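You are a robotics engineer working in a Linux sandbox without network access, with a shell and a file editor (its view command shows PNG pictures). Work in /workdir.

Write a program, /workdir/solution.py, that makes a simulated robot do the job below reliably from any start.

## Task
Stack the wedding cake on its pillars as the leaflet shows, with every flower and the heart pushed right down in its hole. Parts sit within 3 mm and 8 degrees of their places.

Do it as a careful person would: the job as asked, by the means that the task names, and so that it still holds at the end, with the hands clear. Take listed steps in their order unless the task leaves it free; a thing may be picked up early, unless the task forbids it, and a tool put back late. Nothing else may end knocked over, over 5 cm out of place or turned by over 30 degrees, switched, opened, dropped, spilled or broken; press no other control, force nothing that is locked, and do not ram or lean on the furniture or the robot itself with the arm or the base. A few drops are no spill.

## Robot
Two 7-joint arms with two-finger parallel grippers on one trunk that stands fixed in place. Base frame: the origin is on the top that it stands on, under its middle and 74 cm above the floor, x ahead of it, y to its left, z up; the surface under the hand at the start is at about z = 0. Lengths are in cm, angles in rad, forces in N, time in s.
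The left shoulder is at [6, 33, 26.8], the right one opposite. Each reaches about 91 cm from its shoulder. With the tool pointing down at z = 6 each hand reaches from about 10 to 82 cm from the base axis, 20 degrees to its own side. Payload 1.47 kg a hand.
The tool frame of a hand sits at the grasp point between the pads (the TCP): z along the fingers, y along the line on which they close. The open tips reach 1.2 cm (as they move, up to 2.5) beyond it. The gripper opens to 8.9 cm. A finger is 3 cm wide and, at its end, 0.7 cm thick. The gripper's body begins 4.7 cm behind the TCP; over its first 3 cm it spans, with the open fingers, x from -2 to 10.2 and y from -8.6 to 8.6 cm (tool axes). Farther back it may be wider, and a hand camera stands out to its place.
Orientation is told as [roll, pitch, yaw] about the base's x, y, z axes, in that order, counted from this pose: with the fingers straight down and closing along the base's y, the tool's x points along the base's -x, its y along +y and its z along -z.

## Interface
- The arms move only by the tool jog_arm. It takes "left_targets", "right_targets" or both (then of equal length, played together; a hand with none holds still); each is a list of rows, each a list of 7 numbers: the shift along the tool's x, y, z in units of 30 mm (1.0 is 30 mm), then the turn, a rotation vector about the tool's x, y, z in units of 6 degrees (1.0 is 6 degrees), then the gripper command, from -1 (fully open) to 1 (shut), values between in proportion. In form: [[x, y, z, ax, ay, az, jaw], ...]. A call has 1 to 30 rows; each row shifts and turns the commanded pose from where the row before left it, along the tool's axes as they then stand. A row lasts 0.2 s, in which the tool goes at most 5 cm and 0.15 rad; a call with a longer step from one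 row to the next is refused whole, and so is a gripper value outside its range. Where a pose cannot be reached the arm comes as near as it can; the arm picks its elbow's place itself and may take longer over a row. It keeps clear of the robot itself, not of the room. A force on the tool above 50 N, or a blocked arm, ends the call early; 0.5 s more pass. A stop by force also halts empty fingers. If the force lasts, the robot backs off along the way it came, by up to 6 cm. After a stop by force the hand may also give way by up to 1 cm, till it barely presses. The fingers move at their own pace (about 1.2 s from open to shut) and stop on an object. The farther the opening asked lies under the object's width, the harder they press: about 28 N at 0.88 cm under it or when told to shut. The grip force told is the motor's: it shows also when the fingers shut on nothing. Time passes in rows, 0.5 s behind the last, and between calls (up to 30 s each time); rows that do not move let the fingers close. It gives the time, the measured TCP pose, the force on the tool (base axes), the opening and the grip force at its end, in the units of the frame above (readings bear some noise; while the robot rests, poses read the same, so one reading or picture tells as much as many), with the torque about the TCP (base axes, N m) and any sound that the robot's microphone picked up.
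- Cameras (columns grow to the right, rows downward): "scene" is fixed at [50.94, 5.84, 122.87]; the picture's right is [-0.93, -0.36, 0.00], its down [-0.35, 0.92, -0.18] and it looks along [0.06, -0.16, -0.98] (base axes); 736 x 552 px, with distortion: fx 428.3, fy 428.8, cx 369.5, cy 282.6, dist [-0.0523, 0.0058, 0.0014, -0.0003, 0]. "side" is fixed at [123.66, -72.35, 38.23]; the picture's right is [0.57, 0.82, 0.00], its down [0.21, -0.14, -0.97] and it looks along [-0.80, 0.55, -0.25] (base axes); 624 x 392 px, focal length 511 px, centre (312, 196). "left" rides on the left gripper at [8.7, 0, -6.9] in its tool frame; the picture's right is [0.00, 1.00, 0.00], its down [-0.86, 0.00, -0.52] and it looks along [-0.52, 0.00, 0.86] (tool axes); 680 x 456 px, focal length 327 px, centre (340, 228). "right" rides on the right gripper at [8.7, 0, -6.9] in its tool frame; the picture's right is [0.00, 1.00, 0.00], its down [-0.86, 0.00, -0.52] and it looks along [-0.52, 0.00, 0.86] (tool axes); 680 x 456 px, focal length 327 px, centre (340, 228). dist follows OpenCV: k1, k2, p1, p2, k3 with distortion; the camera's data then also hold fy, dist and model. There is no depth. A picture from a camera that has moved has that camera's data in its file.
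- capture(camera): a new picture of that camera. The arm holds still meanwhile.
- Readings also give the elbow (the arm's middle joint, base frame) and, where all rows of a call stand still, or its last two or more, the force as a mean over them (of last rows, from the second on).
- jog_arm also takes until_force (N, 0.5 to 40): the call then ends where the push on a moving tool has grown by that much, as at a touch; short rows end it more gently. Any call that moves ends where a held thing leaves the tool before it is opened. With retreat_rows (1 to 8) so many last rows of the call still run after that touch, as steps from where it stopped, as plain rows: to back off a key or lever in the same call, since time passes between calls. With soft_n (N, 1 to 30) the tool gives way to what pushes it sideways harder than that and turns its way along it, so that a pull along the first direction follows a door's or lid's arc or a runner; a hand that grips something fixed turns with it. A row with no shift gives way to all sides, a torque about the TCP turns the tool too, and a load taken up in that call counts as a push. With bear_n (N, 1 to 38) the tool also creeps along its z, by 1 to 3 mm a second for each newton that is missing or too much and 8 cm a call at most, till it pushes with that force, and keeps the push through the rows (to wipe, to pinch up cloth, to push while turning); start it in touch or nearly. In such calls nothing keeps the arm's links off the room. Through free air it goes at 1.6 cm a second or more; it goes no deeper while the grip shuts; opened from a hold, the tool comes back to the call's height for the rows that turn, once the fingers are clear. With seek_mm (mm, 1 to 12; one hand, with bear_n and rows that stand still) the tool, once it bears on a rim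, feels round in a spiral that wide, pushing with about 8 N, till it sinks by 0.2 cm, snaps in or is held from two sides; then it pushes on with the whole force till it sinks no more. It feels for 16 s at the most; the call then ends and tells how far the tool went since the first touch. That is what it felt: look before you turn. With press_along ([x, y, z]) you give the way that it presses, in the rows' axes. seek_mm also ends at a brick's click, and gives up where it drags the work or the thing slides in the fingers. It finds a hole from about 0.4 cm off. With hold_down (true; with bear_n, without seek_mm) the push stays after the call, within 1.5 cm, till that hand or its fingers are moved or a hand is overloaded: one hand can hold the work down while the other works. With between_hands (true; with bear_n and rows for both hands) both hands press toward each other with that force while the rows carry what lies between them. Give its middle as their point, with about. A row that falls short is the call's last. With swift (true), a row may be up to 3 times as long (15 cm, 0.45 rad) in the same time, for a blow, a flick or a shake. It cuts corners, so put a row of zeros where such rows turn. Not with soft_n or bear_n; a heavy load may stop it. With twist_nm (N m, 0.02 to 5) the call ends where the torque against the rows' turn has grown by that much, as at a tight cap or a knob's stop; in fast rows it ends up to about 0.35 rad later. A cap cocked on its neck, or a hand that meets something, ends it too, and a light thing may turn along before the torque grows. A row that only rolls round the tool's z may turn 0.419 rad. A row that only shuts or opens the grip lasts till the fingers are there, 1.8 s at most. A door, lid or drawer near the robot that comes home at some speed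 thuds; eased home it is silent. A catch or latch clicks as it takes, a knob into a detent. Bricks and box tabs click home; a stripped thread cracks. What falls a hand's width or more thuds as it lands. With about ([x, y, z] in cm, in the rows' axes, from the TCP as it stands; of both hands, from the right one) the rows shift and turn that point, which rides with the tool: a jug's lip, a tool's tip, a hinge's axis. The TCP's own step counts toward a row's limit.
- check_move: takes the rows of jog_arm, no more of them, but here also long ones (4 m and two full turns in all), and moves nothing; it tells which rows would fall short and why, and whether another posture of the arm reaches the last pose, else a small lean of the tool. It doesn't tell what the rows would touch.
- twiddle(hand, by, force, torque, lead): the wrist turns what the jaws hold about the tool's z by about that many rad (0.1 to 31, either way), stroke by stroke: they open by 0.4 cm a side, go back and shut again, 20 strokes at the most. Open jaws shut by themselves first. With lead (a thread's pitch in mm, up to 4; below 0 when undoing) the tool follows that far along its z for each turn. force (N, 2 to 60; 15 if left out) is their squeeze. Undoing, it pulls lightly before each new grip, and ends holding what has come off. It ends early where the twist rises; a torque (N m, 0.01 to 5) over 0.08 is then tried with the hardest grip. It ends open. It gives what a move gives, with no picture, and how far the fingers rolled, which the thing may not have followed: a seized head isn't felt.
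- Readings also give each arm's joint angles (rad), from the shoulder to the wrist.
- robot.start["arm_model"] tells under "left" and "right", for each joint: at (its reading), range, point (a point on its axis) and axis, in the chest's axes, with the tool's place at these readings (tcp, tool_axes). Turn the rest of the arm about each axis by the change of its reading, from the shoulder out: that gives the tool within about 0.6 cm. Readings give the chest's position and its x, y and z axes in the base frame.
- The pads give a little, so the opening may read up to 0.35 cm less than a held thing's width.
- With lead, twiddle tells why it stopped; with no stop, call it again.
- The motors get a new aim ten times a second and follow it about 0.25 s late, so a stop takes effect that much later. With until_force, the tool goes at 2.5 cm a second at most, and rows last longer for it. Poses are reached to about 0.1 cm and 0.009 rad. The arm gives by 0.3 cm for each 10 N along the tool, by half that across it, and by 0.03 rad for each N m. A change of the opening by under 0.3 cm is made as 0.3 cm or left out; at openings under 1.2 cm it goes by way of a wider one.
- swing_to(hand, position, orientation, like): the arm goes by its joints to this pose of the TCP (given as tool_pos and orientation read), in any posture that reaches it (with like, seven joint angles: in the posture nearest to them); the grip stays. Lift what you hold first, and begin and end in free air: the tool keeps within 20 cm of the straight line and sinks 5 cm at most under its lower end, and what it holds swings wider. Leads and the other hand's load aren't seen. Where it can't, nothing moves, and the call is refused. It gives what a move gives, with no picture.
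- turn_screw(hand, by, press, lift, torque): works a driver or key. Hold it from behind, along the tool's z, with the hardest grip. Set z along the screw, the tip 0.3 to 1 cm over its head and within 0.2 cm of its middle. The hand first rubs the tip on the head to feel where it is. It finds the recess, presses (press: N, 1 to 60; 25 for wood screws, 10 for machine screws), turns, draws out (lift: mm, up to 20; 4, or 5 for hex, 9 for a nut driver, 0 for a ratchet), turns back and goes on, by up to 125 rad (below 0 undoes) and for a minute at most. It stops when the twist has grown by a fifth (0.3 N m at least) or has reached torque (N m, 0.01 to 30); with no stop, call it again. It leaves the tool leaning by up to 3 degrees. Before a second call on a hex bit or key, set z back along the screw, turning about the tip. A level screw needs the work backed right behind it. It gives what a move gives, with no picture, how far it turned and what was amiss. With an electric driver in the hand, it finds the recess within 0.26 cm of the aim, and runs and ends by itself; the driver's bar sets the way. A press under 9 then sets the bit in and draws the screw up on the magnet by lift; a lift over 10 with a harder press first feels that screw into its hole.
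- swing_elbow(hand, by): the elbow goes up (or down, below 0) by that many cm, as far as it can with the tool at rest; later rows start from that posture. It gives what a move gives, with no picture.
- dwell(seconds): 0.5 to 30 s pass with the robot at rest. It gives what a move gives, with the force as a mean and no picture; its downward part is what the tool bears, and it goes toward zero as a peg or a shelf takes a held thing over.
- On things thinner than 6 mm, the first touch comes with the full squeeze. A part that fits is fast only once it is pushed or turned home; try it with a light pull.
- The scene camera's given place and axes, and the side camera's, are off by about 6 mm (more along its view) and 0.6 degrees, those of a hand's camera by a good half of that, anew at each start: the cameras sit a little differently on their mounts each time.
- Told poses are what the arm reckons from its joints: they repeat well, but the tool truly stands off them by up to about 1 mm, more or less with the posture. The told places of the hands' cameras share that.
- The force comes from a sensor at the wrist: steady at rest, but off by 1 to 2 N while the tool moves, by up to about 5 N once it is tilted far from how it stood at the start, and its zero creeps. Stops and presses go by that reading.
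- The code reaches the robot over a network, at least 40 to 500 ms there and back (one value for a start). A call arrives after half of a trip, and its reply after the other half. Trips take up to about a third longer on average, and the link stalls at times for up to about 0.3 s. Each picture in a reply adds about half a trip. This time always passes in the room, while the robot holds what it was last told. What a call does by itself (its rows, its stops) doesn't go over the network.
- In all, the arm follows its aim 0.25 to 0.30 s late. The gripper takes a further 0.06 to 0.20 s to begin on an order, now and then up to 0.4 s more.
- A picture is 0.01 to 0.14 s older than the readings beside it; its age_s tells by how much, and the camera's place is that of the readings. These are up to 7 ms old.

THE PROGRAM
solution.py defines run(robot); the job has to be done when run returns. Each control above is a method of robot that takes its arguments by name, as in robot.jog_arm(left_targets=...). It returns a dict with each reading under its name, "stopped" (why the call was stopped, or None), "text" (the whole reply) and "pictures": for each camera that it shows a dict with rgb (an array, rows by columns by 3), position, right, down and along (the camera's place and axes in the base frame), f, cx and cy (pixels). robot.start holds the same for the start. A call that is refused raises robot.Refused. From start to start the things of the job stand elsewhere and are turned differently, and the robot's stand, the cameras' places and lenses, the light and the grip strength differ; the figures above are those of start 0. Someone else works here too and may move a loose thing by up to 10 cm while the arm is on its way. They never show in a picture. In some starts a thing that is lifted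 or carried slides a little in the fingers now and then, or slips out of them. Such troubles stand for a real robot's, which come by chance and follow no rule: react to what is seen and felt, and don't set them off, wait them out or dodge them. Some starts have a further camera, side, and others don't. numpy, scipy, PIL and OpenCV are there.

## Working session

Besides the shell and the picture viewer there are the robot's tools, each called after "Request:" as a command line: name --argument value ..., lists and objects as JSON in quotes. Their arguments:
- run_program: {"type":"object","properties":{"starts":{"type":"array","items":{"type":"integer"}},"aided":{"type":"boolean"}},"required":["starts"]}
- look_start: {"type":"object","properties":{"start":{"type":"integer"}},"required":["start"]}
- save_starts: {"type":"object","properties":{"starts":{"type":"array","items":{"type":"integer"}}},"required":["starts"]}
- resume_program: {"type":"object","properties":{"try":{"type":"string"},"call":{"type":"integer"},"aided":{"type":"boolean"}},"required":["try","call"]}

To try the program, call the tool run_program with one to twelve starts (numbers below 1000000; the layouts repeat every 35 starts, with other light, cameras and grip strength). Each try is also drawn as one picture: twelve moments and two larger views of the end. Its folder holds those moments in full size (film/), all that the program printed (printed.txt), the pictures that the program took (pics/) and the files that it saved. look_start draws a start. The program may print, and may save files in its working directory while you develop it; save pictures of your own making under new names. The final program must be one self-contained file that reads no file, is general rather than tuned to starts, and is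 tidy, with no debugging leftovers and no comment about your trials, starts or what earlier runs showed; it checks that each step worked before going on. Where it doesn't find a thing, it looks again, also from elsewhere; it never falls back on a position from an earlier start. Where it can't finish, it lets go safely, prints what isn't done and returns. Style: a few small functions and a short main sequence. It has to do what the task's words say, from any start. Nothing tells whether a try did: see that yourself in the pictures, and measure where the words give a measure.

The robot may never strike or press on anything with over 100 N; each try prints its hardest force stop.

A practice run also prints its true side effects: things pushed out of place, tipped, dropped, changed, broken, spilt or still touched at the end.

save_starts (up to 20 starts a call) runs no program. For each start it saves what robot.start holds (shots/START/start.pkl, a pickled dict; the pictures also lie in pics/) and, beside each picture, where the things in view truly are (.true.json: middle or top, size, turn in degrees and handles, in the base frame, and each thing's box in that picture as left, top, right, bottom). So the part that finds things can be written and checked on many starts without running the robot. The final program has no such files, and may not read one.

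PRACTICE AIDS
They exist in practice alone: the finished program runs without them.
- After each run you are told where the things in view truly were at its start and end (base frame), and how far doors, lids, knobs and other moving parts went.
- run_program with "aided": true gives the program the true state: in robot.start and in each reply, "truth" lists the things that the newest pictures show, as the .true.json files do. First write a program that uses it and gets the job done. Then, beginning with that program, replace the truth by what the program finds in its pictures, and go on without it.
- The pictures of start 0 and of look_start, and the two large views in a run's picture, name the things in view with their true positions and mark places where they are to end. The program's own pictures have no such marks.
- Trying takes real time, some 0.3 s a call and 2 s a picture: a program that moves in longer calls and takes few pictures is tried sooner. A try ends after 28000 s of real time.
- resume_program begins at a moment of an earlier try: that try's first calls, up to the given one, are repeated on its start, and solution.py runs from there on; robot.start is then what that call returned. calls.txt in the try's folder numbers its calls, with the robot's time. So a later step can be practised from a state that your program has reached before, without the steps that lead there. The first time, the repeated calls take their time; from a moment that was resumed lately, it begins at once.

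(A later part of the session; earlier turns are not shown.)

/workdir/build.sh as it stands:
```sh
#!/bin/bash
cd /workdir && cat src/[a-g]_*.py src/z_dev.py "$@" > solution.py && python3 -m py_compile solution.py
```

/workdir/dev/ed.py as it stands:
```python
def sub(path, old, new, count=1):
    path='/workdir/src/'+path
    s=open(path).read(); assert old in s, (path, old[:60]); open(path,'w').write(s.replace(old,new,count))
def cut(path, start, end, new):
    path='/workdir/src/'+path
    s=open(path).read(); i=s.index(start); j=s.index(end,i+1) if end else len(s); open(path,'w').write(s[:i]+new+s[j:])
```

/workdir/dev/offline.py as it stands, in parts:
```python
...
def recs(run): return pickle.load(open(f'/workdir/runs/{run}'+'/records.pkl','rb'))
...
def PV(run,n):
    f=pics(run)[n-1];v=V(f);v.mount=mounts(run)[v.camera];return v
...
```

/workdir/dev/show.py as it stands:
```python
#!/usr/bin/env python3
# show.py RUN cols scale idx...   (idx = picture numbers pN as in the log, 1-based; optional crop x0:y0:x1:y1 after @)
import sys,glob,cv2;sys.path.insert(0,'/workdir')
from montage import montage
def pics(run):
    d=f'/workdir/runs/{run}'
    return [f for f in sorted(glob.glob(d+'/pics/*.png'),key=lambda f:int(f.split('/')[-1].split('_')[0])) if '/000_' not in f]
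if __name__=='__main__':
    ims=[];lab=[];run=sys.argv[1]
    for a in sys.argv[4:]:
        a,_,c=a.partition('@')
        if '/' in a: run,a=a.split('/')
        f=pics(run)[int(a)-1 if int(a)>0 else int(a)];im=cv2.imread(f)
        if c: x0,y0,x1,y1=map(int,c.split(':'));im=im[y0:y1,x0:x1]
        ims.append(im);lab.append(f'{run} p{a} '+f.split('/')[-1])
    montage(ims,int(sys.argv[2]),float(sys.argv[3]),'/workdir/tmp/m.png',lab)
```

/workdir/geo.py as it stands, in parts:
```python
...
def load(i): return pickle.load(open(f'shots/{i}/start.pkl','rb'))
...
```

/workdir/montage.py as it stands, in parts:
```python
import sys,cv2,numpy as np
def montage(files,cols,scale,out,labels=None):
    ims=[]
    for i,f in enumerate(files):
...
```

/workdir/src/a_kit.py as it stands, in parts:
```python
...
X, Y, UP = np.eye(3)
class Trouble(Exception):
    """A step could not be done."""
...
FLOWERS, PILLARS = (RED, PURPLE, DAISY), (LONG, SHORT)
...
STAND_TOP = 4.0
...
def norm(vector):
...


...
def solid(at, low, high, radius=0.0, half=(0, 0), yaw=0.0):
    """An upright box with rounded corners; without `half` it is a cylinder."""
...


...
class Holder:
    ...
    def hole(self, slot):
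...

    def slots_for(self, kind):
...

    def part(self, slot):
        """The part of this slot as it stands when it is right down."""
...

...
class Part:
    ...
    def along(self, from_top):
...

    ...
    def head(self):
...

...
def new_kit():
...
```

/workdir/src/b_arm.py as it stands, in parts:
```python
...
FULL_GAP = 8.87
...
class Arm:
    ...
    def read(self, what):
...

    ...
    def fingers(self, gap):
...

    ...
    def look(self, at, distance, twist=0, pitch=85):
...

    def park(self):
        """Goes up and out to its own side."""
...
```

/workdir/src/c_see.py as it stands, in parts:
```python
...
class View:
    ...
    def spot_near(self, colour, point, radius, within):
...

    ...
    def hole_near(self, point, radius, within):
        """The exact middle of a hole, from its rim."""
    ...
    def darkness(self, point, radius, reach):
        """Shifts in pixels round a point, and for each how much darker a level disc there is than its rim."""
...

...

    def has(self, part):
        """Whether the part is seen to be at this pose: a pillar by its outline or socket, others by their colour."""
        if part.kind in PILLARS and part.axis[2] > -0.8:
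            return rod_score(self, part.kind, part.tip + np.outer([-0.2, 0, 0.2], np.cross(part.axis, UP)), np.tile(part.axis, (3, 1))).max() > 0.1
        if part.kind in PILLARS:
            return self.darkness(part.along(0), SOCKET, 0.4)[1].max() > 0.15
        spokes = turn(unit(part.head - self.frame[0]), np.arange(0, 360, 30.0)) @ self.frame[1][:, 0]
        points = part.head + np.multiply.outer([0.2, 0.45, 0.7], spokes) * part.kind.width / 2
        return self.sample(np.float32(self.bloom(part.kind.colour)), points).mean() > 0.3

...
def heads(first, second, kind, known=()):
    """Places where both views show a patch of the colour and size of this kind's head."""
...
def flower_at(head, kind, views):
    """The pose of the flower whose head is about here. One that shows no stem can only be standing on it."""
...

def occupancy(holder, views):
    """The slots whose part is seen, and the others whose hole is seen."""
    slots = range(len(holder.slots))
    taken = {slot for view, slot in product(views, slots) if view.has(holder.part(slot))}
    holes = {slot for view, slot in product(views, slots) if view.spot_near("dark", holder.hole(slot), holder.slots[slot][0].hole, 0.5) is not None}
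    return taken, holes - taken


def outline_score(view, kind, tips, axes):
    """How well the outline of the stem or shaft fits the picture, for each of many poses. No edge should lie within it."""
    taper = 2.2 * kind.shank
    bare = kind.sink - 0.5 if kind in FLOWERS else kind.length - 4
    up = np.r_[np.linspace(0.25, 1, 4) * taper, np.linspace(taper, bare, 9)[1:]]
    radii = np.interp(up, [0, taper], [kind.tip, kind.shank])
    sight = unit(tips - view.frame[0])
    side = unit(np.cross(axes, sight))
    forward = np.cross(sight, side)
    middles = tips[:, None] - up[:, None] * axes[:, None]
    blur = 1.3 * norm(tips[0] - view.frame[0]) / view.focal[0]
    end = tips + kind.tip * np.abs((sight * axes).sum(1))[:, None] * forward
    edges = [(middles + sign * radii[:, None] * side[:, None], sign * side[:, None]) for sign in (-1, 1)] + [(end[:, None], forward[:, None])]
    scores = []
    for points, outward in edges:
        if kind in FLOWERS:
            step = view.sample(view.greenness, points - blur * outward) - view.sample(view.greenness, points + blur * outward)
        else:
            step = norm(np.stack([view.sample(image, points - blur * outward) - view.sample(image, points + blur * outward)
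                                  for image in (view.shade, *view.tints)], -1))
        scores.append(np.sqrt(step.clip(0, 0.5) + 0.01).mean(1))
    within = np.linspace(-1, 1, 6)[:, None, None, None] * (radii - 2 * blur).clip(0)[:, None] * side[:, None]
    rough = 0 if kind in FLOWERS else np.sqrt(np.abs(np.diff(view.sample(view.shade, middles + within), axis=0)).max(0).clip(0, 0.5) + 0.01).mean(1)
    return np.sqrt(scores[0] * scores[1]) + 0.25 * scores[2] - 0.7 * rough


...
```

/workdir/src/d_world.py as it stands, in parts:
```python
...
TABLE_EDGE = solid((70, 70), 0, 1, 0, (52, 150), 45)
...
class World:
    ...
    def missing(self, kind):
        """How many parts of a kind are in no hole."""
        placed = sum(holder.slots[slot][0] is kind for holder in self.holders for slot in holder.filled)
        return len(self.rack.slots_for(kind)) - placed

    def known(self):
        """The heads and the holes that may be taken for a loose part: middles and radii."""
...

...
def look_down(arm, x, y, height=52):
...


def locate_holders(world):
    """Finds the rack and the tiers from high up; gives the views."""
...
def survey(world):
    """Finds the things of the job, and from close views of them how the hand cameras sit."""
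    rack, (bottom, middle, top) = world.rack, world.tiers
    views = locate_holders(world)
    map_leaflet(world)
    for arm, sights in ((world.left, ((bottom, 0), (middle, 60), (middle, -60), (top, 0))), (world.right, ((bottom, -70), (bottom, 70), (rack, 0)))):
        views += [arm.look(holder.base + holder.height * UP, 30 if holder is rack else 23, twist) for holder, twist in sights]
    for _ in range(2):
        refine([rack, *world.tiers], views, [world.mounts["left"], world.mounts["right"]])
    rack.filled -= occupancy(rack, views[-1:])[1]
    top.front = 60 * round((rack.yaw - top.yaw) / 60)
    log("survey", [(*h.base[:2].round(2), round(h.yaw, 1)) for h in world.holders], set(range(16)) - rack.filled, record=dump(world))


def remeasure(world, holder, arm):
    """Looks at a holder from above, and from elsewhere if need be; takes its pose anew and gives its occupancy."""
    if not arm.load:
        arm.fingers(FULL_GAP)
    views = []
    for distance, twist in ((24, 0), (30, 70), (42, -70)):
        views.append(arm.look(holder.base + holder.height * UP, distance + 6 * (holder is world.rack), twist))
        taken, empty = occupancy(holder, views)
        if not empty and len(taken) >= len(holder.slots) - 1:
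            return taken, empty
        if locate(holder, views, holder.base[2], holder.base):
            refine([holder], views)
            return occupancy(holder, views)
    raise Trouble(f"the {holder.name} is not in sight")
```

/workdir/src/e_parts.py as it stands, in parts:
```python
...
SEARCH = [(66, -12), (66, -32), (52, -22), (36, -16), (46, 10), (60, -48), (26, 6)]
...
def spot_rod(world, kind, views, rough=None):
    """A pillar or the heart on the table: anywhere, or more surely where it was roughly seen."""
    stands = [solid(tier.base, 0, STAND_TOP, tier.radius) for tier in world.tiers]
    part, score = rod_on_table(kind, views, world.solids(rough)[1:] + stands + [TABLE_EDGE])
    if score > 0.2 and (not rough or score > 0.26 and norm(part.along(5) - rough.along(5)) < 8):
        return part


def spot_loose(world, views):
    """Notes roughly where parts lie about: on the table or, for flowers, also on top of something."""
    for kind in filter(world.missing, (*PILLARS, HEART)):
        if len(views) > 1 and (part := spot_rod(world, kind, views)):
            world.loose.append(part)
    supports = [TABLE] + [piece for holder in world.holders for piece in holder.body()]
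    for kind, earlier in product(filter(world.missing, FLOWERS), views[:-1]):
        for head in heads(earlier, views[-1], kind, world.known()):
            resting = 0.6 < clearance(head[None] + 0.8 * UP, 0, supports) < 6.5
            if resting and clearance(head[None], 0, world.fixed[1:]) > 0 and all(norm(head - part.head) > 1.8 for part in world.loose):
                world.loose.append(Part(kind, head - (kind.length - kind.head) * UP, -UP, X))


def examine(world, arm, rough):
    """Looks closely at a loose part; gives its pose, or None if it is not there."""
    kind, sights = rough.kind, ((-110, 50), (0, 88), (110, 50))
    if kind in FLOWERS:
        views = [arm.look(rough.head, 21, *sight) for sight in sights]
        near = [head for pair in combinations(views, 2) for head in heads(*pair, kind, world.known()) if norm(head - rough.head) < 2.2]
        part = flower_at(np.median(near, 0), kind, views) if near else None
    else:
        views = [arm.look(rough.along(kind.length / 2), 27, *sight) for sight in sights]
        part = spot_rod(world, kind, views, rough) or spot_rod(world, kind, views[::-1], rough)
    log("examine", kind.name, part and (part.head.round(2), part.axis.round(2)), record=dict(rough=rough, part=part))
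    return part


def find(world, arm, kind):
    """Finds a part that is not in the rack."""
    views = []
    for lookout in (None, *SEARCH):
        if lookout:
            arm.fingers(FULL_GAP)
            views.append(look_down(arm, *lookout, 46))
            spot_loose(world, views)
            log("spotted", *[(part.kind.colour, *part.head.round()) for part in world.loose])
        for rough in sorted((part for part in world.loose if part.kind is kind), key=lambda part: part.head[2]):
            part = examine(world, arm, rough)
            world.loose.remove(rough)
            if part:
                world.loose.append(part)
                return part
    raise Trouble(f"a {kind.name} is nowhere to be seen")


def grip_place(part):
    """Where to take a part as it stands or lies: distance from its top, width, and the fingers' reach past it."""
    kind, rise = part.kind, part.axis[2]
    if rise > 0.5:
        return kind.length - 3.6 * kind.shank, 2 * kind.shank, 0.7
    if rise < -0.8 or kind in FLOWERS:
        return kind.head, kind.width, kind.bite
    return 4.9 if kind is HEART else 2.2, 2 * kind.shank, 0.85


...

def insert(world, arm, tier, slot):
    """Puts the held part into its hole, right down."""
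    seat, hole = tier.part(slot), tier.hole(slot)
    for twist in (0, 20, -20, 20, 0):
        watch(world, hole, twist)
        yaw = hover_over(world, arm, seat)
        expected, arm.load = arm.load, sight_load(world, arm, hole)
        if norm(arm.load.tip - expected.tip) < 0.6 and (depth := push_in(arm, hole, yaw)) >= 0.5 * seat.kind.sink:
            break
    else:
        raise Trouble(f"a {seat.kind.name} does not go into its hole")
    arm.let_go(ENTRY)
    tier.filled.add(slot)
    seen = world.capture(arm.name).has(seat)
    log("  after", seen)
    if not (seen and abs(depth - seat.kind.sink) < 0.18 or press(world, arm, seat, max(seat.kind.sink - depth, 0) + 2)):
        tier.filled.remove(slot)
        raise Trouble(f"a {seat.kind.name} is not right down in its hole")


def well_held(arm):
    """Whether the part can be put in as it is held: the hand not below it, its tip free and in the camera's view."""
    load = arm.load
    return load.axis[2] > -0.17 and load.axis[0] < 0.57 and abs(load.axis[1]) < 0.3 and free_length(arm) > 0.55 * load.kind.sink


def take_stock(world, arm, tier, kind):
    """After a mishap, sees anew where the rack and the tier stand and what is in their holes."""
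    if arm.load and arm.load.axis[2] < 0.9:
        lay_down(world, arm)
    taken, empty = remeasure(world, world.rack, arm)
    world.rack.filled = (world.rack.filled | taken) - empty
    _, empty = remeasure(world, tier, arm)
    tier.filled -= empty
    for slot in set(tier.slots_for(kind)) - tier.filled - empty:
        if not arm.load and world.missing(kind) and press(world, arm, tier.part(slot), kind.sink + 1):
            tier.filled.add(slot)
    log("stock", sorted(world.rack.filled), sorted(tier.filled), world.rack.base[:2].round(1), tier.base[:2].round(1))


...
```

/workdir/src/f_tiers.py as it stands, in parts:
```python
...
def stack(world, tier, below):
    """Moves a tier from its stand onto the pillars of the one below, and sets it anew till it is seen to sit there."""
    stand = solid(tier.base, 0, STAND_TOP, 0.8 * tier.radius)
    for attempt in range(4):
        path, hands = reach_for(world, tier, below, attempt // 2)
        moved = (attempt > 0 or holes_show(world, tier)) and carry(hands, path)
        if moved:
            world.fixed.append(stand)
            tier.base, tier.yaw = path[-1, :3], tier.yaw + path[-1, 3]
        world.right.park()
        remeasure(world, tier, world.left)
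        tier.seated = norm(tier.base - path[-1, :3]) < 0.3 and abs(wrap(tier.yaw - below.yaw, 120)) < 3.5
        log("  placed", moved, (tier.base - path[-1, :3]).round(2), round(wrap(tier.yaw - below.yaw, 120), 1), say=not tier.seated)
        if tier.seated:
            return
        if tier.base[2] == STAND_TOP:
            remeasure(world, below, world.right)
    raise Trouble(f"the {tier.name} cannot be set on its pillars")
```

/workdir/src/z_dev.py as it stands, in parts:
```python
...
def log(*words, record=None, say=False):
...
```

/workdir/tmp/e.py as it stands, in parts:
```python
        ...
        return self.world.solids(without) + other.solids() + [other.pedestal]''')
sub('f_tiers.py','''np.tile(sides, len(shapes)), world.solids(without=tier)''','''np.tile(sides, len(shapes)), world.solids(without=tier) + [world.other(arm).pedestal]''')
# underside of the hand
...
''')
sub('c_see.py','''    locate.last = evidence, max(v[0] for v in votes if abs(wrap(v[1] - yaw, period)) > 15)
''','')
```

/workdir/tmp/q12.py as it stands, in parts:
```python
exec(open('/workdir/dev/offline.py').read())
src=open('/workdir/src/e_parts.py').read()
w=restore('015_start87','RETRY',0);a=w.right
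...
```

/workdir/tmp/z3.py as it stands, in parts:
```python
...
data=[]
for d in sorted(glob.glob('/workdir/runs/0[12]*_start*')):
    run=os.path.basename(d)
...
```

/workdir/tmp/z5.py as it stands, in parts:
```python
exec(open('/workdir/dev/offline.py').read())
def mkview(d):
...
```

```bash
cd /workdir && grep -v "forces\|  view\|  check" runs/026_start408782/log.txt | cut -c1-200 | grep -n "" | sed -n '38,100p'
```

```text
38:[164|p45|257s|22m]   stem small rose [70.06 -8.88  0.14] [-0.07  0.06  1.  ] 1.63
39:[164|p45|257s|22m] examine small rose (array([70.08, -9.12,  0.65]), array([0., 0., 1.]))
40:[167|p46|261s|23m] before pick small rose seen True cost 1.89 axis [ 0.64  0.   -0.77] z [-0.17  0.62 -0.77]
41:[169|p46|265s|23m]   gripped 0.66 27.6 [0.4 0.1 2.1]
42:[171|p46|267s|23m] REFUSED swing_to  (it found no way there; nothing moved) [ 45.6 -45.2  15.6] [ 0.23 -0.06 -0.05  2.76  1.3  -0.57 -0.44]
43:[172|p46|269s|23m] REFUSED swing_to  (it found no way there; nothing moved) [ 45.6 -45.2  15.6] [ 0.23 -0.06 -0.05  2.76  1.3  -0.57 -0.44]
44:[176|p46|276s|24m] laid down [ 45.9 -36.3   1. ] [ 0. -0.  1.] tilt -40.0 drop 0.15
45:[185|p49|290s|25m]   stem small rose [ 46.13 -36.59   0.14] [0.03 0.04 1.  ] 1.64
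46:[185|p49|290s|25m] examine small rose (array([ 46.1 , -36.36,   0.7 ]), array([0., 0., 1.]))
47:[189|p50|296s|25m] before pick small rose seen True cost 0.52 axis [ 0.9   0.   -0.44] z [ 0.64 -0.64 -0.44]
48:[191|p50|301s|25m]   gripped 0.66 27.5 [-0.5 -0.1 -0.3]
49:[193|p50|304s|26m] REFUSED swing_to  (it found no way there; nothing moved) [ 45.2 -43.1  14.1] [-0.23 -0.22  0.03  2.63 -0.38  0.52 -1.72]
50:[194|p50|307s|26m] REFUSED swing_to  (it found no way there; nothing moved) [ 45.2 -43.1  14.1] [-0.23 -0.22  0.03  2.63 -0.38  0.52 -1.72]
51:[198|p50|313s|26m] laid down [ 46.  -36.3   1.7] [-0.49  0.84  0.24] tilt 12.0 drop 0.15
52:[206|p53|327s|27m]   stem small rose [ 45.86 -35.75   1.4 ] [-0.4   0.86 -0.31] 1.58
53:[206|p53|327s|27m] examine small rose (array([ 45.91, -35.87,   1.7 ]), array([-0.41,  0.86, -0.32]))
54:[210|p54|334s|28m] before pick small rose seen True cost 1.61 axis [-1.   -0.    0.03] z [ 0.1  -0.26 -0.96]
55:[212|p54|338s|28m]   gripped 2.83 16.3 [-0.4 -0.1  0.1]
56:[218|p56|349s|29m] sight small rose tip [-0.04 -0.06 -0.6 ] head [-0.07 -0.    0.04] gap 2.83
57:[223|p58|354s|29m] sight small rose tip [0.03 0.02 0.02] head [0.01 0.   0.13] gap 2.83
58:[225|p58|356s|29m]   push 3 depth 1.05 of 1.1 False [ 0.1 -0.4  1.2] 2.83
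59:[229|p60|359s|30m] sight small rose tip [ 0.05  0.   -0.  ] head [ 0.04 -0.03  0.03] gap 2.83
60:[231|p60|361s|30m]   push 3 depth 1.0 of 1.05 False [0. 0. 1.] 2.83
61:[235|p62|364s|30m] sight small rose tip [-0.02 -0.03  0.02] head [-0.02  0.01  0.02] gap 2.83
62:[237|p62|367s|31m]   push 3 depth 1.13 of 1.04 False [-0.1 -0.2  1. ] 2.83
63:[241|p64|369s|31m] sight small rose tip [ 0.03  0.03 -0.05] head [ 0.02 -0.    0.02] gap 2.83
64:[243|p64|372s|31m]   push 3 depth 0.96 of 0.98 False [ 0.4 -0.1  1.1] 2.83
65:[244|p64|373s|31m] RETRY Trouble('a small rose does not go into its hole')
66:[247|p64|382s|32m] laid down [ 46.  -36.4   1.5] [-1.    0.01 -0.09] tilt -16.0 drop 0.15
67:[255|p66|391s|33m] stock [0, 4, 8, 9, 10, 12, 13] [] [ 65.  -28.3] [46.8 -6.3]
68:[261|p69|401s|33m]   stem small rose [ 45.71 -36.35   1.19] [-0.99 -0.   -0.14] 1.55
69:[261|p69|401s|33m] examine small rose (array([ 45.92, -36.37,   1.27]), array([-1.  ,  0.01, -0.09]))
70:[264|p70|405s|34m] before pick small rose seen True cost 1.35 axis [-0.99 -0.   -0.1 ] z [ 0.19 -0.   -0.98]
71:[266|p70|410s|34m]   gripped 2.8 16.8 [-0.2 -0.2  0.3]
72:[269|p70|415s|34m] laid down [ 46.  -36.3   1.5] [-0.99  0.01 -0.1 ] tilt -12.0 drop 0.15
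73:[277|p73|427s|35m]   stem small rose [ 45.76 -36.33   1.12] [-0.94 -0.   -0.33] 1.51
74:[277|p73|427s|35m] examine small rose (array([ 46.01, -36.38,   1.37]), array([-0.94,  0.02, -0.35]))
75:[279|p74|430s|35m] before pick small rose seen True cost 1.5 axis [-1.    0.    0.03] z [ 0.32 -0.01 -0.95]
76:[281|p74|434s|35m]   gripped 2.8 16.4 [ 0.2 -0.1  0.1]
77:[287|p76|441s|36m] sight small rose tip [ 0.11  0.04 -0.16] head [ 0.11 -0.08 -0.07] gap 2.8
78:[289|p76|444s|36m]   push 3 depth 2.27 of 2.4 True [-0.1 -0.9  1. ] 2.8
79:[292|p77|447s|37m]   after True
80:[295|p78|451s|37m] before pick small rose seen True cost 0.0 axis [0. 0. 1.] z [ 0.  0. -1.]
81:[297|p78|456s|37m]   gripped 2.76 17.0 [0.1 0.  0.4]
82:[303|p80|463s|38m] sight small rose tip [ 0.02  0.05 -0.16] head [ 0.04  0.02 -0.16] gap 2.73
83:[305|p80|466s|38m]   push 3 depth 2.29 of 2.28 False [-0.2  0.   0.4] 2.73
84:[308|p81|468s|38m]   after True
85:[311|p82|471s|38m] before pick small rose seen True cost 0.0 axis [0. 0. 1.] z [ 0.  0. -1.]
86:[313|p82|475s|39m]   gripped 2.76 16.3 [-0.1 -0.3  0.4]
87:[319|p84|483s|39m] sight small rose tip [-0.05  0.13 -0.14] head [-0.07  0.02 -0.14] gap 2.73
88:[321|p84|487s|40m]   push 3 depth 2.29 of 2.4 False [-0.2  0.1  2.6] 2.73
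89:[324|p85|489s|40m]   after True
90:[328|p86|493s|40m] before pick short pillar seen True cost 0.0 axis [0. 0. 1.] z [ 0.  0. -1.]
91:[330|p86|497s|40m]   gripped 1.93 28.0 [-0.1 -0.3  0.4]
92:[337|p88|504s|41m] sight short pillar tip [-0.02 -0.03  0.  ] head [-0. -0.  0.] gap 1.93
93:[339|p88|510s|42m]   push 3 depth 6.56 of 6.55 True [0.1 0.1 1.1] 1.93
94:[342|p89|512s|42m]   after True
95:[345|p90|516s|42m] before pick short pillar seen True cost 0.0 axis [0. 0. 1.] z [ 0.  0. -1.]
96:[347|p90|520s|43m]   gripped 1.93 28.2 [ 0.  -0.2  0.3]
97:[353|p92|527s|43m] sight short pillar tip [-0.22  0.15  0.  ] head [-0.  0.  0.] gap 1.93
98:[355|p92|533s|44m]   push 3 depth 6.55 of 6.55 True [ 0.3 -0.2  0.7] 1.93
99:[358|p93|535s|44m]   after True
100:[361|p94|538s|44m] before pick short pillar seen True cost 0.0 axis [0. 0. 1.] z [ 0.  0. -1.]
```

```bash
cd /workdir && python3 dev/show.py 026_start310804 3 0.8 12 62 63 69 87 025_start13/12; grep -h "] survey" runs/0{18,19,21,23,25,26}*/log.txt | sed 's/.*)\] //' | tr '\n' ' '; ls -d runs/0{18,19,21,23,25,26}* | sed 's/runs.//' | tr '\n' ' '
```

```text
{15} {11, 14, 15} {14, 15} {13, 15} {11, 14, 15} {14} {13, 15} {14} {11, 14, 15} {15} {14, 15} {14} {11} {14} {14} {14, 7} {14} {14} {9, 14} set() {8} set() set() {11, 14} {14} {15} {8, 14} {14} {11, 14, 15} {14} {13} 018_start110 018_start122 018_start126 018_start45 019_start157 019_start50 019_start80 021_start179 021_start192 021_start193 021_start196 023_start294007 023_start412241 023_start715436 023_start792919 023_start849617 023_start851768 023_start913034 023_start966172 025_start12 025_start13 025_start23 025_start34 026_start166978 026_start256488 026_start261293 026_start310804 026_start324864 026_start408782 026_start951499 026_start978380 
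```

View /workdir/tmp/m.png

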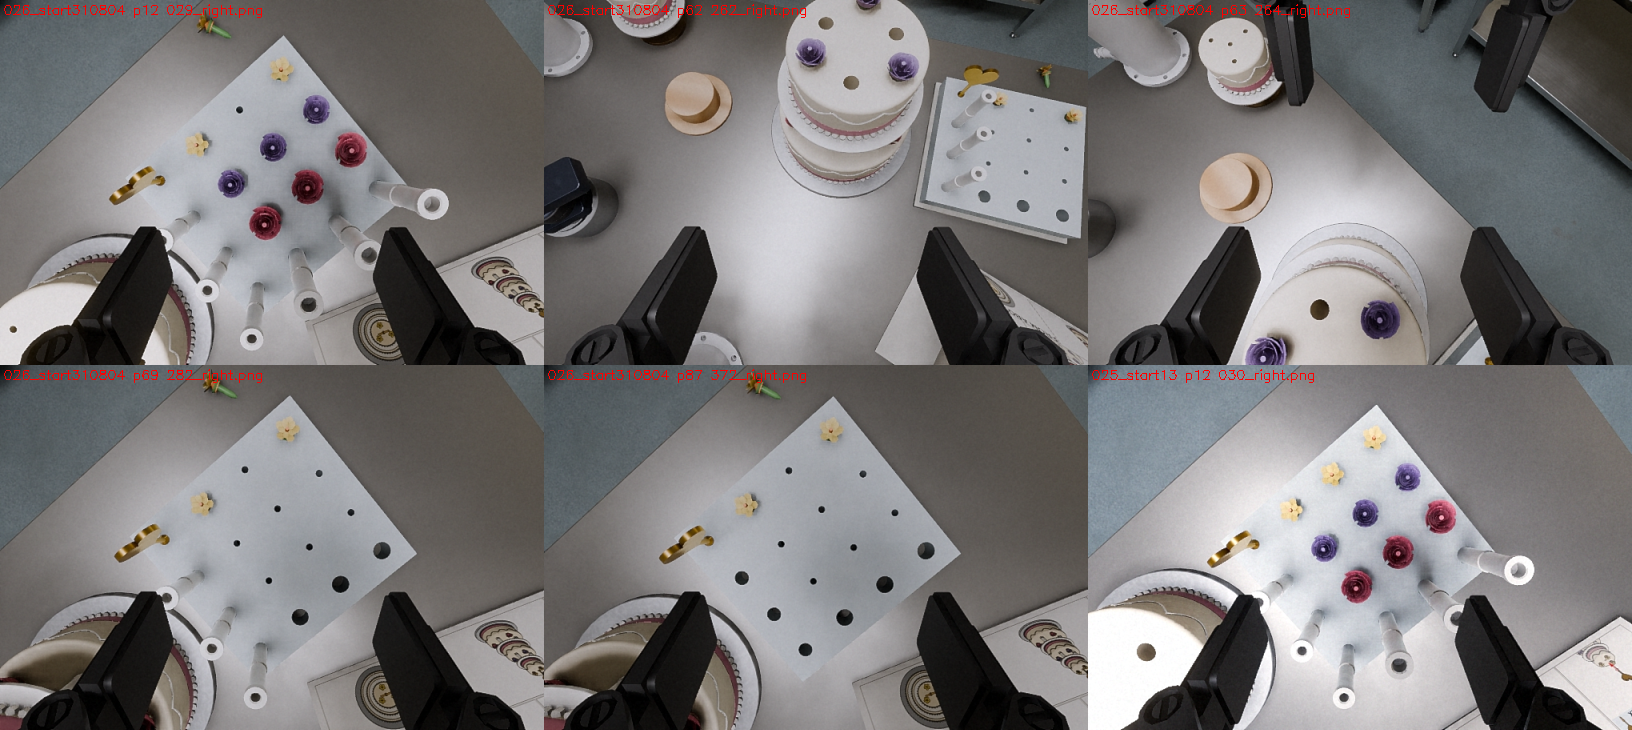

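```bash
cd /workdir && cat > tmp/z7.py <<'E'
exec(open('/workdir/dev/offline.py').read())
import re
rows=[]
for d in sorted(glob.glob('/workdir/runs/0[12]*_start*')):
    run=os.path.basename(d)
    if run[:3] not in('014','015','018','019','021','023','025','026'): continue
    try: rs=recs(run); r=[r for r in rs if r[1][0]=='survey'][0]
    except Exception as e: continue
    n=r[0];rack,tiers=new_kit();b,y,f,fl=r[2]['holders'][0];rack.base,rack.yaw=b,y
    v=PV(run,n)
    for s,(k,_,_) in enumerate(rack.slots):
        c=v.darkness(rack.hole(s),k.hole,0.4)[1].max()
        sp=v.spot_near('dark',rack.hole(s),k.hole,.5) is not None
        rows.append((run,n,s,k.name,s in fl or s==8,round(c,2),sp,bool(v.has(rack.part(s))),v.hole_near(rack.hole(s),k.hole,.5) is not None))
    # later views of the rack and tiers
    L=open(d+'/log.txt').read().split('\n')
    for l in L:
        m=re.match(r'\[\d+\|p(\d+)\|.*checked (\w+) tier',l)
        if m:
            i=['bottom','middle','top'].index(m.group(2));e=[r for r in rs if r[1][0]=='end']
            if not e: continue
            t=tiers[i];t.base,t.yaw,t.front,_=e[0][2]['holders'][i+1];v=PV(run,int(m.group(1)))
            for s,(k,_,_) in enumerate(t.slots):
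                rows.append((run,int(m.group(1)),s,k.name,True,round(v.darkness(t.hole(s),k.hole,0.4)[1].max(),2),v.spot_near('dark',t.hole(s),k.hole,.5) is not None,bool(v.has(t.part(s))),v.hole_near(t.hole(s),k.hole,.5) is not None))
print(len(rows))
print('empty:',sorted((r[5],r[6],r[7],r[8]) for r in rows if not r[4])[:12], sum(not r[4] for r in rows))
print('filled, spot seen:');[print(r) for r in rows if r[4] and r[6]]
print('filled, darkest:');[print(r) for r in sorted((r for r in rows if r[4]),key=lambda r:-r[5])[:14]]
rack,tiers=new_kit();r=[r for r in recs('026_start310804') if r[1][0]=='survey'][0];rack.base,rack.yaw=r[2]['holders'][0][:2]
for n in (69,87):
    v=PV('026_start310804',n);print([(s,round(v.darkness(rack.hole(s),k.hole,0.4)[1].max(),2),v.hole_near(rack.hole(s),k.hole,.5) is not None) for s,(k,_,_) in enumerate(rack.slots)])
E
python3 tmp/z7.py | cut -c1-700
```

```text
1112
empty: [(0.56, True, False, True), (0.78, True, False, True), (0.81, True, False, True), (0.85, True, False, True), (0.86, True, False, True), (0.89, True, False, True), (0.89, True, False, True), (0.89, True, False, True), (0.91, True, False, True), (0.91, True, False, True), (0.92, True, False, True), (0.92, True, False, True)] 59
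filled, spot seen:
('014_start56', 12, 0, 'short pillar', True, 0.15, True, True, True)
('014_start63', 12, 12, 'heart', True, 0.5, True, True, True)
('015_start75', 12, 8, 'short pillar', True, 0.14, True, True, True)
('018_start110', 12, 4, 'short pillar', True, 0.2, True, True, False)
('018_start122', 12, 4, 'short pillar', True, 0.21, True, True, False)
('018_start126', 12, 0, 'short pillar', True, 0.16, True, True, False)
('018_start45', 12, 0, 'short pillar', True, 0.18, True, True, False)
('019_start50', 94, 0, 'daisy', True, 0.34, True, True, True)
('019_start80', 12, 0, 'short pillar', True, 0.16, True, True, False)
('021_start179', 12, 0, 'short pillar', True, 0.16, True, True, False)
('021_start192', 12, 0, 'short pillar', True, 0.15, True, True, False)
('021_start193', 12, 0, 'short pillar', True, 0.18, True, True, False)
('021_start193', 12, 4, 'short pillar', True, 0.17, True, True, True)
('021_start196', 12, 4, 'short pillar', True, 0.21, True, True, True)
('021_start196', 99, 0, 'daisy', True, 0.23, True, True, True)
('023_start294007', 12, 4, 'short pillar', True, 0.22, True, True, True)
('023_start412241', 12, 0, 'short pillar', True, 0.18, True, True, False)
('023_start412241', 104, 2, 'daisy', True, 0.38, True, True, True)
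('023_start715436', 12, 0, 'short pillar', True, 0.16, True, True, True)
('023_start851768', 12, 0, 'short pillar', True, 0.18, True, True, False)
('023_start851768', 92, 0, 'daisy', True, 0.28, True, True, True)
('023_start913034', 12, 4, 'short pillar', True, 0.19, True, True, True)
('023_start913034', 12, 12, 'heart', True, 0.54, True, True, True)
('023_start913034', 37, 1, 'large rose', True, 0.33, True, True, True)
('025_start13', 12, 0, 'short pillar', True, 0.18, True, True, True)
('025_start13', 12, 4, 'short pillar', True, 0.15, True, True, False)
('025_start13', 12, 8, 'short pillar', True, 0.14, True, False, False)
('025_start23', 12, 0, 'short pillar', True, 0.16, True, True, False)
('025_start23', 12, 4, 'short pillar', True, 0.15, True, True, False)
('025_start23', 12, 8, 'short pillar', True, 0.17, True, True, False)
('025_start34', 12, 0, 'short pillar', True, 0.19, True, True, False)
('025_start34', 12, 4, 'short pillar', True, 0.21, True, True, False)
('026_start166978', 95, 3, 'heart', True, 0.4, True, True, True)
('026_start256488', 12, 12, 'heart', True, 0.45, True, True, True)
('026_start310804', 12, 0, 'short pillar', True, 0.17, True, True, True)
('026_start310804', 12, 4, 'short pillar', True, 0.21, True, True, False)
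('026_start310804', 12, 8, 'short pillar', True, 0.17, True, False, True)
('026_start408782', 12, 0, 'short pillar', True, 0.21, True, True, False)
('026_start408782', 12, 4, 'short pillar', True, 0.21, True, True, True)
('026_start408782', 128, 0, 'daisy', True, 0.19, True, True, True)
('026_start978380', 12, 0, 'short pillar', True, 0.18, True, True, True)
('026_start978380', 12, 4, 'short pillar', True, 0.18, True, True, False)
('026_start978380', 12, 12, 'heart', True, 0.53, True, True, True)
filled, darkest:
('015_start91', 37, 2, 'large rose', True, 0.9, False, True, False)
('021_start196', 37, 2, 'large rose', True, 0.88, False, True, False)
('018_start126', 37, 2, 'large rose', True, 0.84, False, True, False)
('018_start126', 65, 2, 'small rose', True, 0.81, False, True, False)
('015_start91', 37, 0, 'large rose', True, 0.78, False, True, False)
('018_start126', 65, 0, 'small rose', True, 0.74, False, True, False)
('021_start196', 67, 0, 'small rose', True, 0.72, False, True, False)
('025_start23', 12, 5, 'large rose', True, 0.72, False, True, False)
('014_start56', 37, 2, 'large rose', True, 0.69, False, True, False)
('015_start91', 65, 0, 'small rose', True, 0.68, False, True, False)
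('026_start324864', 37, 2, 'large rose', True, 0.68, False, True, False)
('026_start256488', 37, 2, 'large rose', True, 0.66, False, True, False)
('026_start324864', 12, 12, 'heart', True, 0.66, False, True, False)
('015_start87', 12, 9, 'small rose', True, 0.65, False, True, False)
[(0, 0.17, False), (1, 1.58, True), (2, 1.72, True), (3, 1.25, True), (4, 0.14, False), (5, 2.09, True), (6, 1.91, True), (7, 1.51, True), (8, 0.12, False), (9, 1.84, True), (10, 1.86, True), (11, 1.1, True), (12, 0.43, False), (13, 0.19, False), (14, 1.52, True), (15, 0.15, False)]
[(0, 1.7, True), (1, 1.68, True), (2, 1.71, True), (3, 1.23, True), (4, 1.55, True), (5, 2.04, True), (6, 1.89, True), (7, 1.5, True), (8, 1.43, True), (9, 1.99, True), (10, 1.65, True), (11, 1.15, True), (12, 0.47, False), (13, 0.18, False), (14, 1.5, True), (15, 0.15, False)]
```

```bash
cd /workdir && cat > tmp/e1.py <<'E'
import sys;sys.path.insert(0,'dev')
from ed import sub,cut
cut('c_see.py','def occupancy(','def outline_score','''def occupancy(holder, views):
    """The slots where the part alone is seen, and those where the bare hole alone is seen."""
    slots = range(len(holder.slots))
    taken = {slot for view, slot in product(views, slots) if view.has(holder.part(slot))}
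    bare = {slot for view, slot in product(views, slots) if view.has_hole(holder.hole(slot), holder.slots[slot][0].hole)}
    return taken - bare, bare - taken


''')
sub('c_see.py','''    def has(self, part):''','''    def has_hole(self, point, radius):
        """Whether a bare hole is seen here; a shadow is not as dark."""
        return self.spot_near("dark", point, radius, 0.5) is not None and self.darkness(point, radius, 0.4)[1].max() > 0.3

    def has(self, part):''')
sub('d_world.py','return len(self.rack.slots_for(kind)) - placed','return max(len(self.rack.slots_for(kind)) - placed, 0)')
sub('d_world.py','''    views = locate_holders(world)
''','''    views = locate_holders(world)
    world.fixed += [solid(tier.base, 0, STAND_TOP, 0.8 * tier.radius) for tier in (middle, top)]
''')
sub('d_world.py','def remeasure(world, holder, arm):','def remeasure(world, holder, arm, twist=0):')
sub('d_world.py','''    for distance, twist in ((24, 0), (30, 70), (42, -70)):
        views.append(arm.look(holder.base + holder.height * UP, distance + 6 * (holder is world.rack), twist))
''','''    for distance, aside in ((24, 0), (30, 70), (42, -70)):
        views.append(arm.look(holder.base + holder.height * UP, distance + 6 * (holder is world.rack), twist + aside))
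''')
sub('f_tiers.py','''    stand = solid(tier.base, 0, STAND_TOP, 0.8 * tier.radius)
''','')
sub('f_tiers.py','''            world.fixed.append(stand)
''','')
sub('e_parts.py','''    stands = [solid(tier.base, 0, STAND_TOP, tier.radius) for tier in world.tiers]
''','')
sub('e_parts.py','[1:] + stands + [TABLE_EDGE]','[1:] + [TABLE_EDGE]')
sub('e_parts.py','world.fixed[1:]) > 0 and','world.fixed[1:]) > 1 and')
cut('e_parts.py','def examine(','def grip_place','''def examine(world, arm, rough):
    """Looks closely at a loose part from all sides that the hand can get to; gives its pose, or None if it is not seen there."""
    kind, views, part = rough.kind, [], None
    at, distance = (rough.head, 21) if kind in FLOWERS else (rough.along(kind.length / 2), 27)
    for twist, pitch in ((-110, 50), (0, 88), (110, 50)):
        with suppress(Trouble):
            views.append(arm.look(at, distance, twist, pitch))
    if kind in FLOWERS:
        near = [head for pair in combinations(views, 2) for head in heads(*pair, kind, world.known()) if norm(head - rough.head) < 2.2]
        part = flower_at(np.median(near, 0), kind, views) if near else None
    elif len(views) > 1:
        part = spot_rod(world, kind, views, rough) or spot_rod(world, kind, views[::-1], rough)
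    log("examine", kind.name, part and (part.head.round(2), part.axis.round(2)), record=dict(rough=rough, part=part))
    return part


def find(world, arm, kind):
    """Finds a part that is not in the rack: where it was noted, or else from one lookout after another."""
    views = []
    for lookout in (None, *SEARCH):
        if lookout:
            with suppress(Trouble):
                world.left.park()
            with suppress(Trouble):
                arm.fingers(FULL_GAP)
                views.append(look_down(arm, *lookout, 46))
                spot_loose(world, views)
            log("spotted", *[(part.kind.colour, *part.head.round()) for part in world.loose])
        for rough in sorted((part for part in world.loose if part.kind is kind), key=lambda part: part.head[2]):
            part = examine(world, arm, rough)
            world.loose.remove(rough)
            if part:
                world.loose.append(part)
                return part
    raise Trouble(f"a {kind.name} is nowhere to be seen")


''')
sub('e_parts.py','''def take_stock(world, arm, tier, kind):''','''def take_stock(world, arm, tier, kind, twist):''')
sub('e_parts.py','''    taken, empty = remeasure(world, world.rack, arm)''','''    taken, empty = remeasure(world, world.rack, arm, twist)''')
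sub('e_parts.py','''    _, empty = remeasure(world, tier, arm)''','''    _, empty = remeasure(world, tier, arm, twist)''')
sub('e_parts.py','''take_stock(world, arm, tier, kind)
            elif''','''take_stock(world, arm, tier, kind, 40 * (mishaps % 3 - 1))
            elif''')
sub('e_parts.py','''    """Puts the held part into its hole, right down."""''','''    """Puts the held part into its hole, right down, unless it is seen not to be held well enough for that."""''')
sub('e_parts.py','''        if norm(arm.load.tip - expected.tip) < 0.6 and''','''        if not well_held(arm):
            return
        if norm(arm.load.tip - expected.tip) < 0.6 and''')
# well_held before insert
s=open('src/e_parts.py').read()
i=s.index('def well_held');j=s.index('def take_stock');wh=s[i:j];s=s[:i]+s[j:]
s=s.replace('def insert(',wh+'def insert(');open('src/e_parts.py','w').write(s)
E
python3 tmp/e1.py && ./build.sh && grep -h "before pick.*\(daisy\|rose\)" runs/02[136]*/log.txt | grep -v "cost 0.0" | sed 's/.*before pick//' | awk '{print}' | head -60; grep -h -B1 -A3 "sight daisy" runs/026*/log.txt | grep "view" | grep -v "right\|left 0 2" | head
```

```text
 daisy seen True cost 3.73 axis [-1.   -0.    0.03] z [ 0.26  0.22 -0.94]
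 small rose seen True cost 2.17 axis [-0.53  0.   -0.85] z [-0.26  0.46 -0.85]
 small rose seen True cost 1.49 axis [-0.95 -0.    0.31] z [-0.18  0.11 -0.98]
 daisy seen True cost 9.73 axis [-0.7   0.56  0.43] z [ 0.2   0.01 -0.98]
 daisy seen True cost 1.41 axis [-0.95  0.    0.31] z [-0.02  0.   -1.  ]
 daisy seen True cost 2.12 axis [0. 0. 1.] z [ 0.  0. -1.]
 daisy seen True cost 1.01 axis [ 0.83  0.   -0.56] z [ 0.21  0.8  -0.56]
 daisy seen True cost 1.32 axis [-0.95 -0.    0.31] z [ 0.  0. -1.]
 daisy seen True cost 4.94 axis [ 0.98 -0.    0.17] z [ 0.09  0.02 -1.  ]
 daisy seen True cost 1.52 axis [-0.95  0.    0.31] z [-0.01  0.02 -1.  ]
 daisy seen True cost 0.21 axis [0. 0. 1.] z [ 0.  0. -1.]
 daisy seen True cost 1.72 axis [-0.99  0.   -0.1 ] z [ 0.35  0.23 -0.91]
 small rose seen True cost 1.49 axis [ 0.74  0.   -0.67] z [-0.19  0.72 -0.67]
 small rose seen True cost 1.28 axis [-0.9   0.   -0.44] z [-0.16  0.76 -0.63]
 small rose seen True cost 0.48 axis [ 0.9   0.   -0.44] z [ 0.78 -0.45 -0.44]
 small rose seen True cost 1.49 axis [-1.   -0.    0.03] z [ 0.03 -0.03 -1.  ]
 daisy seen True cost 0.84 axis [ 0.83  0.   -0.56] z [ 0.8   0.21 -0.56]
 daisy seen True cost 1.42 axis [-0.95 -0.    0.31] z [ 0.05 -0.04 -1.  ]
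 daisy seen True cost 1.42 axis [-0.95  0.    0.31] z [ 0.02  0.02 -1.  ]
 daisy seen True cost 1.3 axis [-0.95  0.    0.31] z [ 0. -0. -1.]
 daisy seen True cost 1.42 axis [-0.95 -0.    0.31] z [-0.   -0.01 -1.  ]
 daisy seen True cost 1.31 axis [-0.95 -0.    0.31] z [-0.02 -0.   -1.  ]
 daisy seen True cost 1.6 axis [-1.    0.    0.03] z [ 0.03 -0.03 -1.  ]
 daisy seen True cost 3.32 axis [-0.21  0.    0.98] z [ 0.15  0.15 -0.98]
 daisy seen True cost 1.76 axis [-0.95  0.    0.31] z [ 0.08  0.01 -1.  ]
 daisy seen True cost 1.63 axis [-0.95  0.    0.31] z [-0.02 -0.03 -1.  ]
 daisy seen True cost 1.3 axis [-0.95 -0.    0.31] z [-0.02 -0.   -1.  ]
 daisy seen True cost 1.3 axis [-0.95  0.    0.31] z [-0. -0. -1.]
 daisy seen True cost 1.3 axis [-0.95  0.    0.31] z [-0. -0. -1.]
 daisy seen True cost 1.34 axis [-0.95 -0.    0.31] z [-0.01 -0.   -1.  ]
 small rose seen True cost 1.05 axis [ 0.83  0.   -0.56] z [ 0.    0.83 -0.56]
 small rose seen True cost 1.58 axis [-1.    0.    0.03] z [-0.   -0.03 -1.  ]
 daisy seen True cost 2.12 axis [0. 0. 1.] z [ 0.  0. -1.]
 small rose seen True cost 0.12 axis [0. 0. 1.] z [ 0.  0. -1.]
 daisy seen True cost 1.55 axis [-1.    0.    0.03] z [ 0.23  0.06 -0.97]
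 daisy seen True cost 1.78 axis [-1.   -0.    0.03] z [ 0.03  0.31 -0.95]
 daisy seen True cost 1.01 axis [ 0.83  0.   -0.56] z [ 0.21  0.8  -0.56]
 daisy seen True cost 1.48 axis [-1.   -0.    0.03] z [ 0.04  0.   -1.  ]
 daisy seen True cost 2.46 axis [-0.99 -0.   -0.1 ] z [ 0.34  0.21 -0.92]
 small rose seen True cost 1.89 axis [ 0.64  0.   -0.77] z [-0.17  0.62 -0.77]
 small rose seen True cost 0.52 axis [ 0.9   0.   -0.44] z [ 0.64 -0.64 -0.44]
 small rose seen True cost 1.61 axis [-1.   -0.    0.03] z [ 0.1  -0.26 -0.96]
 small rose seen True cost 1.35 axis [-0.99 -0.   -0.1 ] z [ 0.19 -0.   -0.98]
 small rose seen True cost 1.5 axis [-1.    0.    0.03] z [ 0.32 -0.01 -0.95]
 daisy seen True cost 9.57 axis [-0.76  0.6   0.26] z [ 0.14  0.11 -0.98]
 daisy seen True cost 1.55 axis [-1.   -0.    0.03] z [ 0.25  0.06 -0.97]
 daisy seen True cost 2.12 axis [0. 0. 1.] z [ 0.  0. -1.]
 daisy seen True cost 3.53 axis [-0.9  -0.    0.44] z [-0.01 -0.14 -0.99]
 daisy seen True cost 4.37 axis [-0.9   0.    0.44] z [ 0.02  0.17 -0.99]
[306|p77|507s|43m]   view left -55 3 0.42
[318|p81|525s|44m]   view left 55 4 0.34
[326|p79|481s|42m]   view left -55 3 0.43
```

```bash
cd /workdir && grep -h "push 3" runs/0{14,15,18,19,21,23,26}*/log.txt | sed 's/.* of //' | awk '$1<2.2{print $1}' | sort -n | tr '\n' ' '; echo; grep -h "sight daisy\|sight small\|sight large" runs/0{14,15,18,19,21,23,26}*/log.txt | sed 's/.*tip \[//; s/\].*//' | awk '{d=sqrt($1*$1+$2*$2+$3*$3); if(d>0.4) printf "%s %s %s | ",$1,$2,$3}'; python3 dev/show.py 026_start951499 4 1.2 95@220:110:460:340 026_start324864/90@220:110:460:340 026_start408782/128@220:110:460:340 026_start261293/94@220:110:460:340 026_start256488/90@220:110:460:340 026_start978380/93@220:110:460:340 026_start166978/95@220:110:460:340
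```

```text
0.96 0.98 0.98 0.99 1.0 1.04 1.04 1.05 1.1 1.38 1.4 1.43 1.43 1.51 1.52 1.56 1.64 1.66 1.76 1.92 1.96 2.0 2.11 2.12 2.15 2.16 2.19 
0.18 -0.32 -0.19 | 0.17 -0.44 -0.22 | 0.07 -0.09 -0.39 | -0.04 -0.06 -0.6 | 0.07 0.02 -0.62 | 
```

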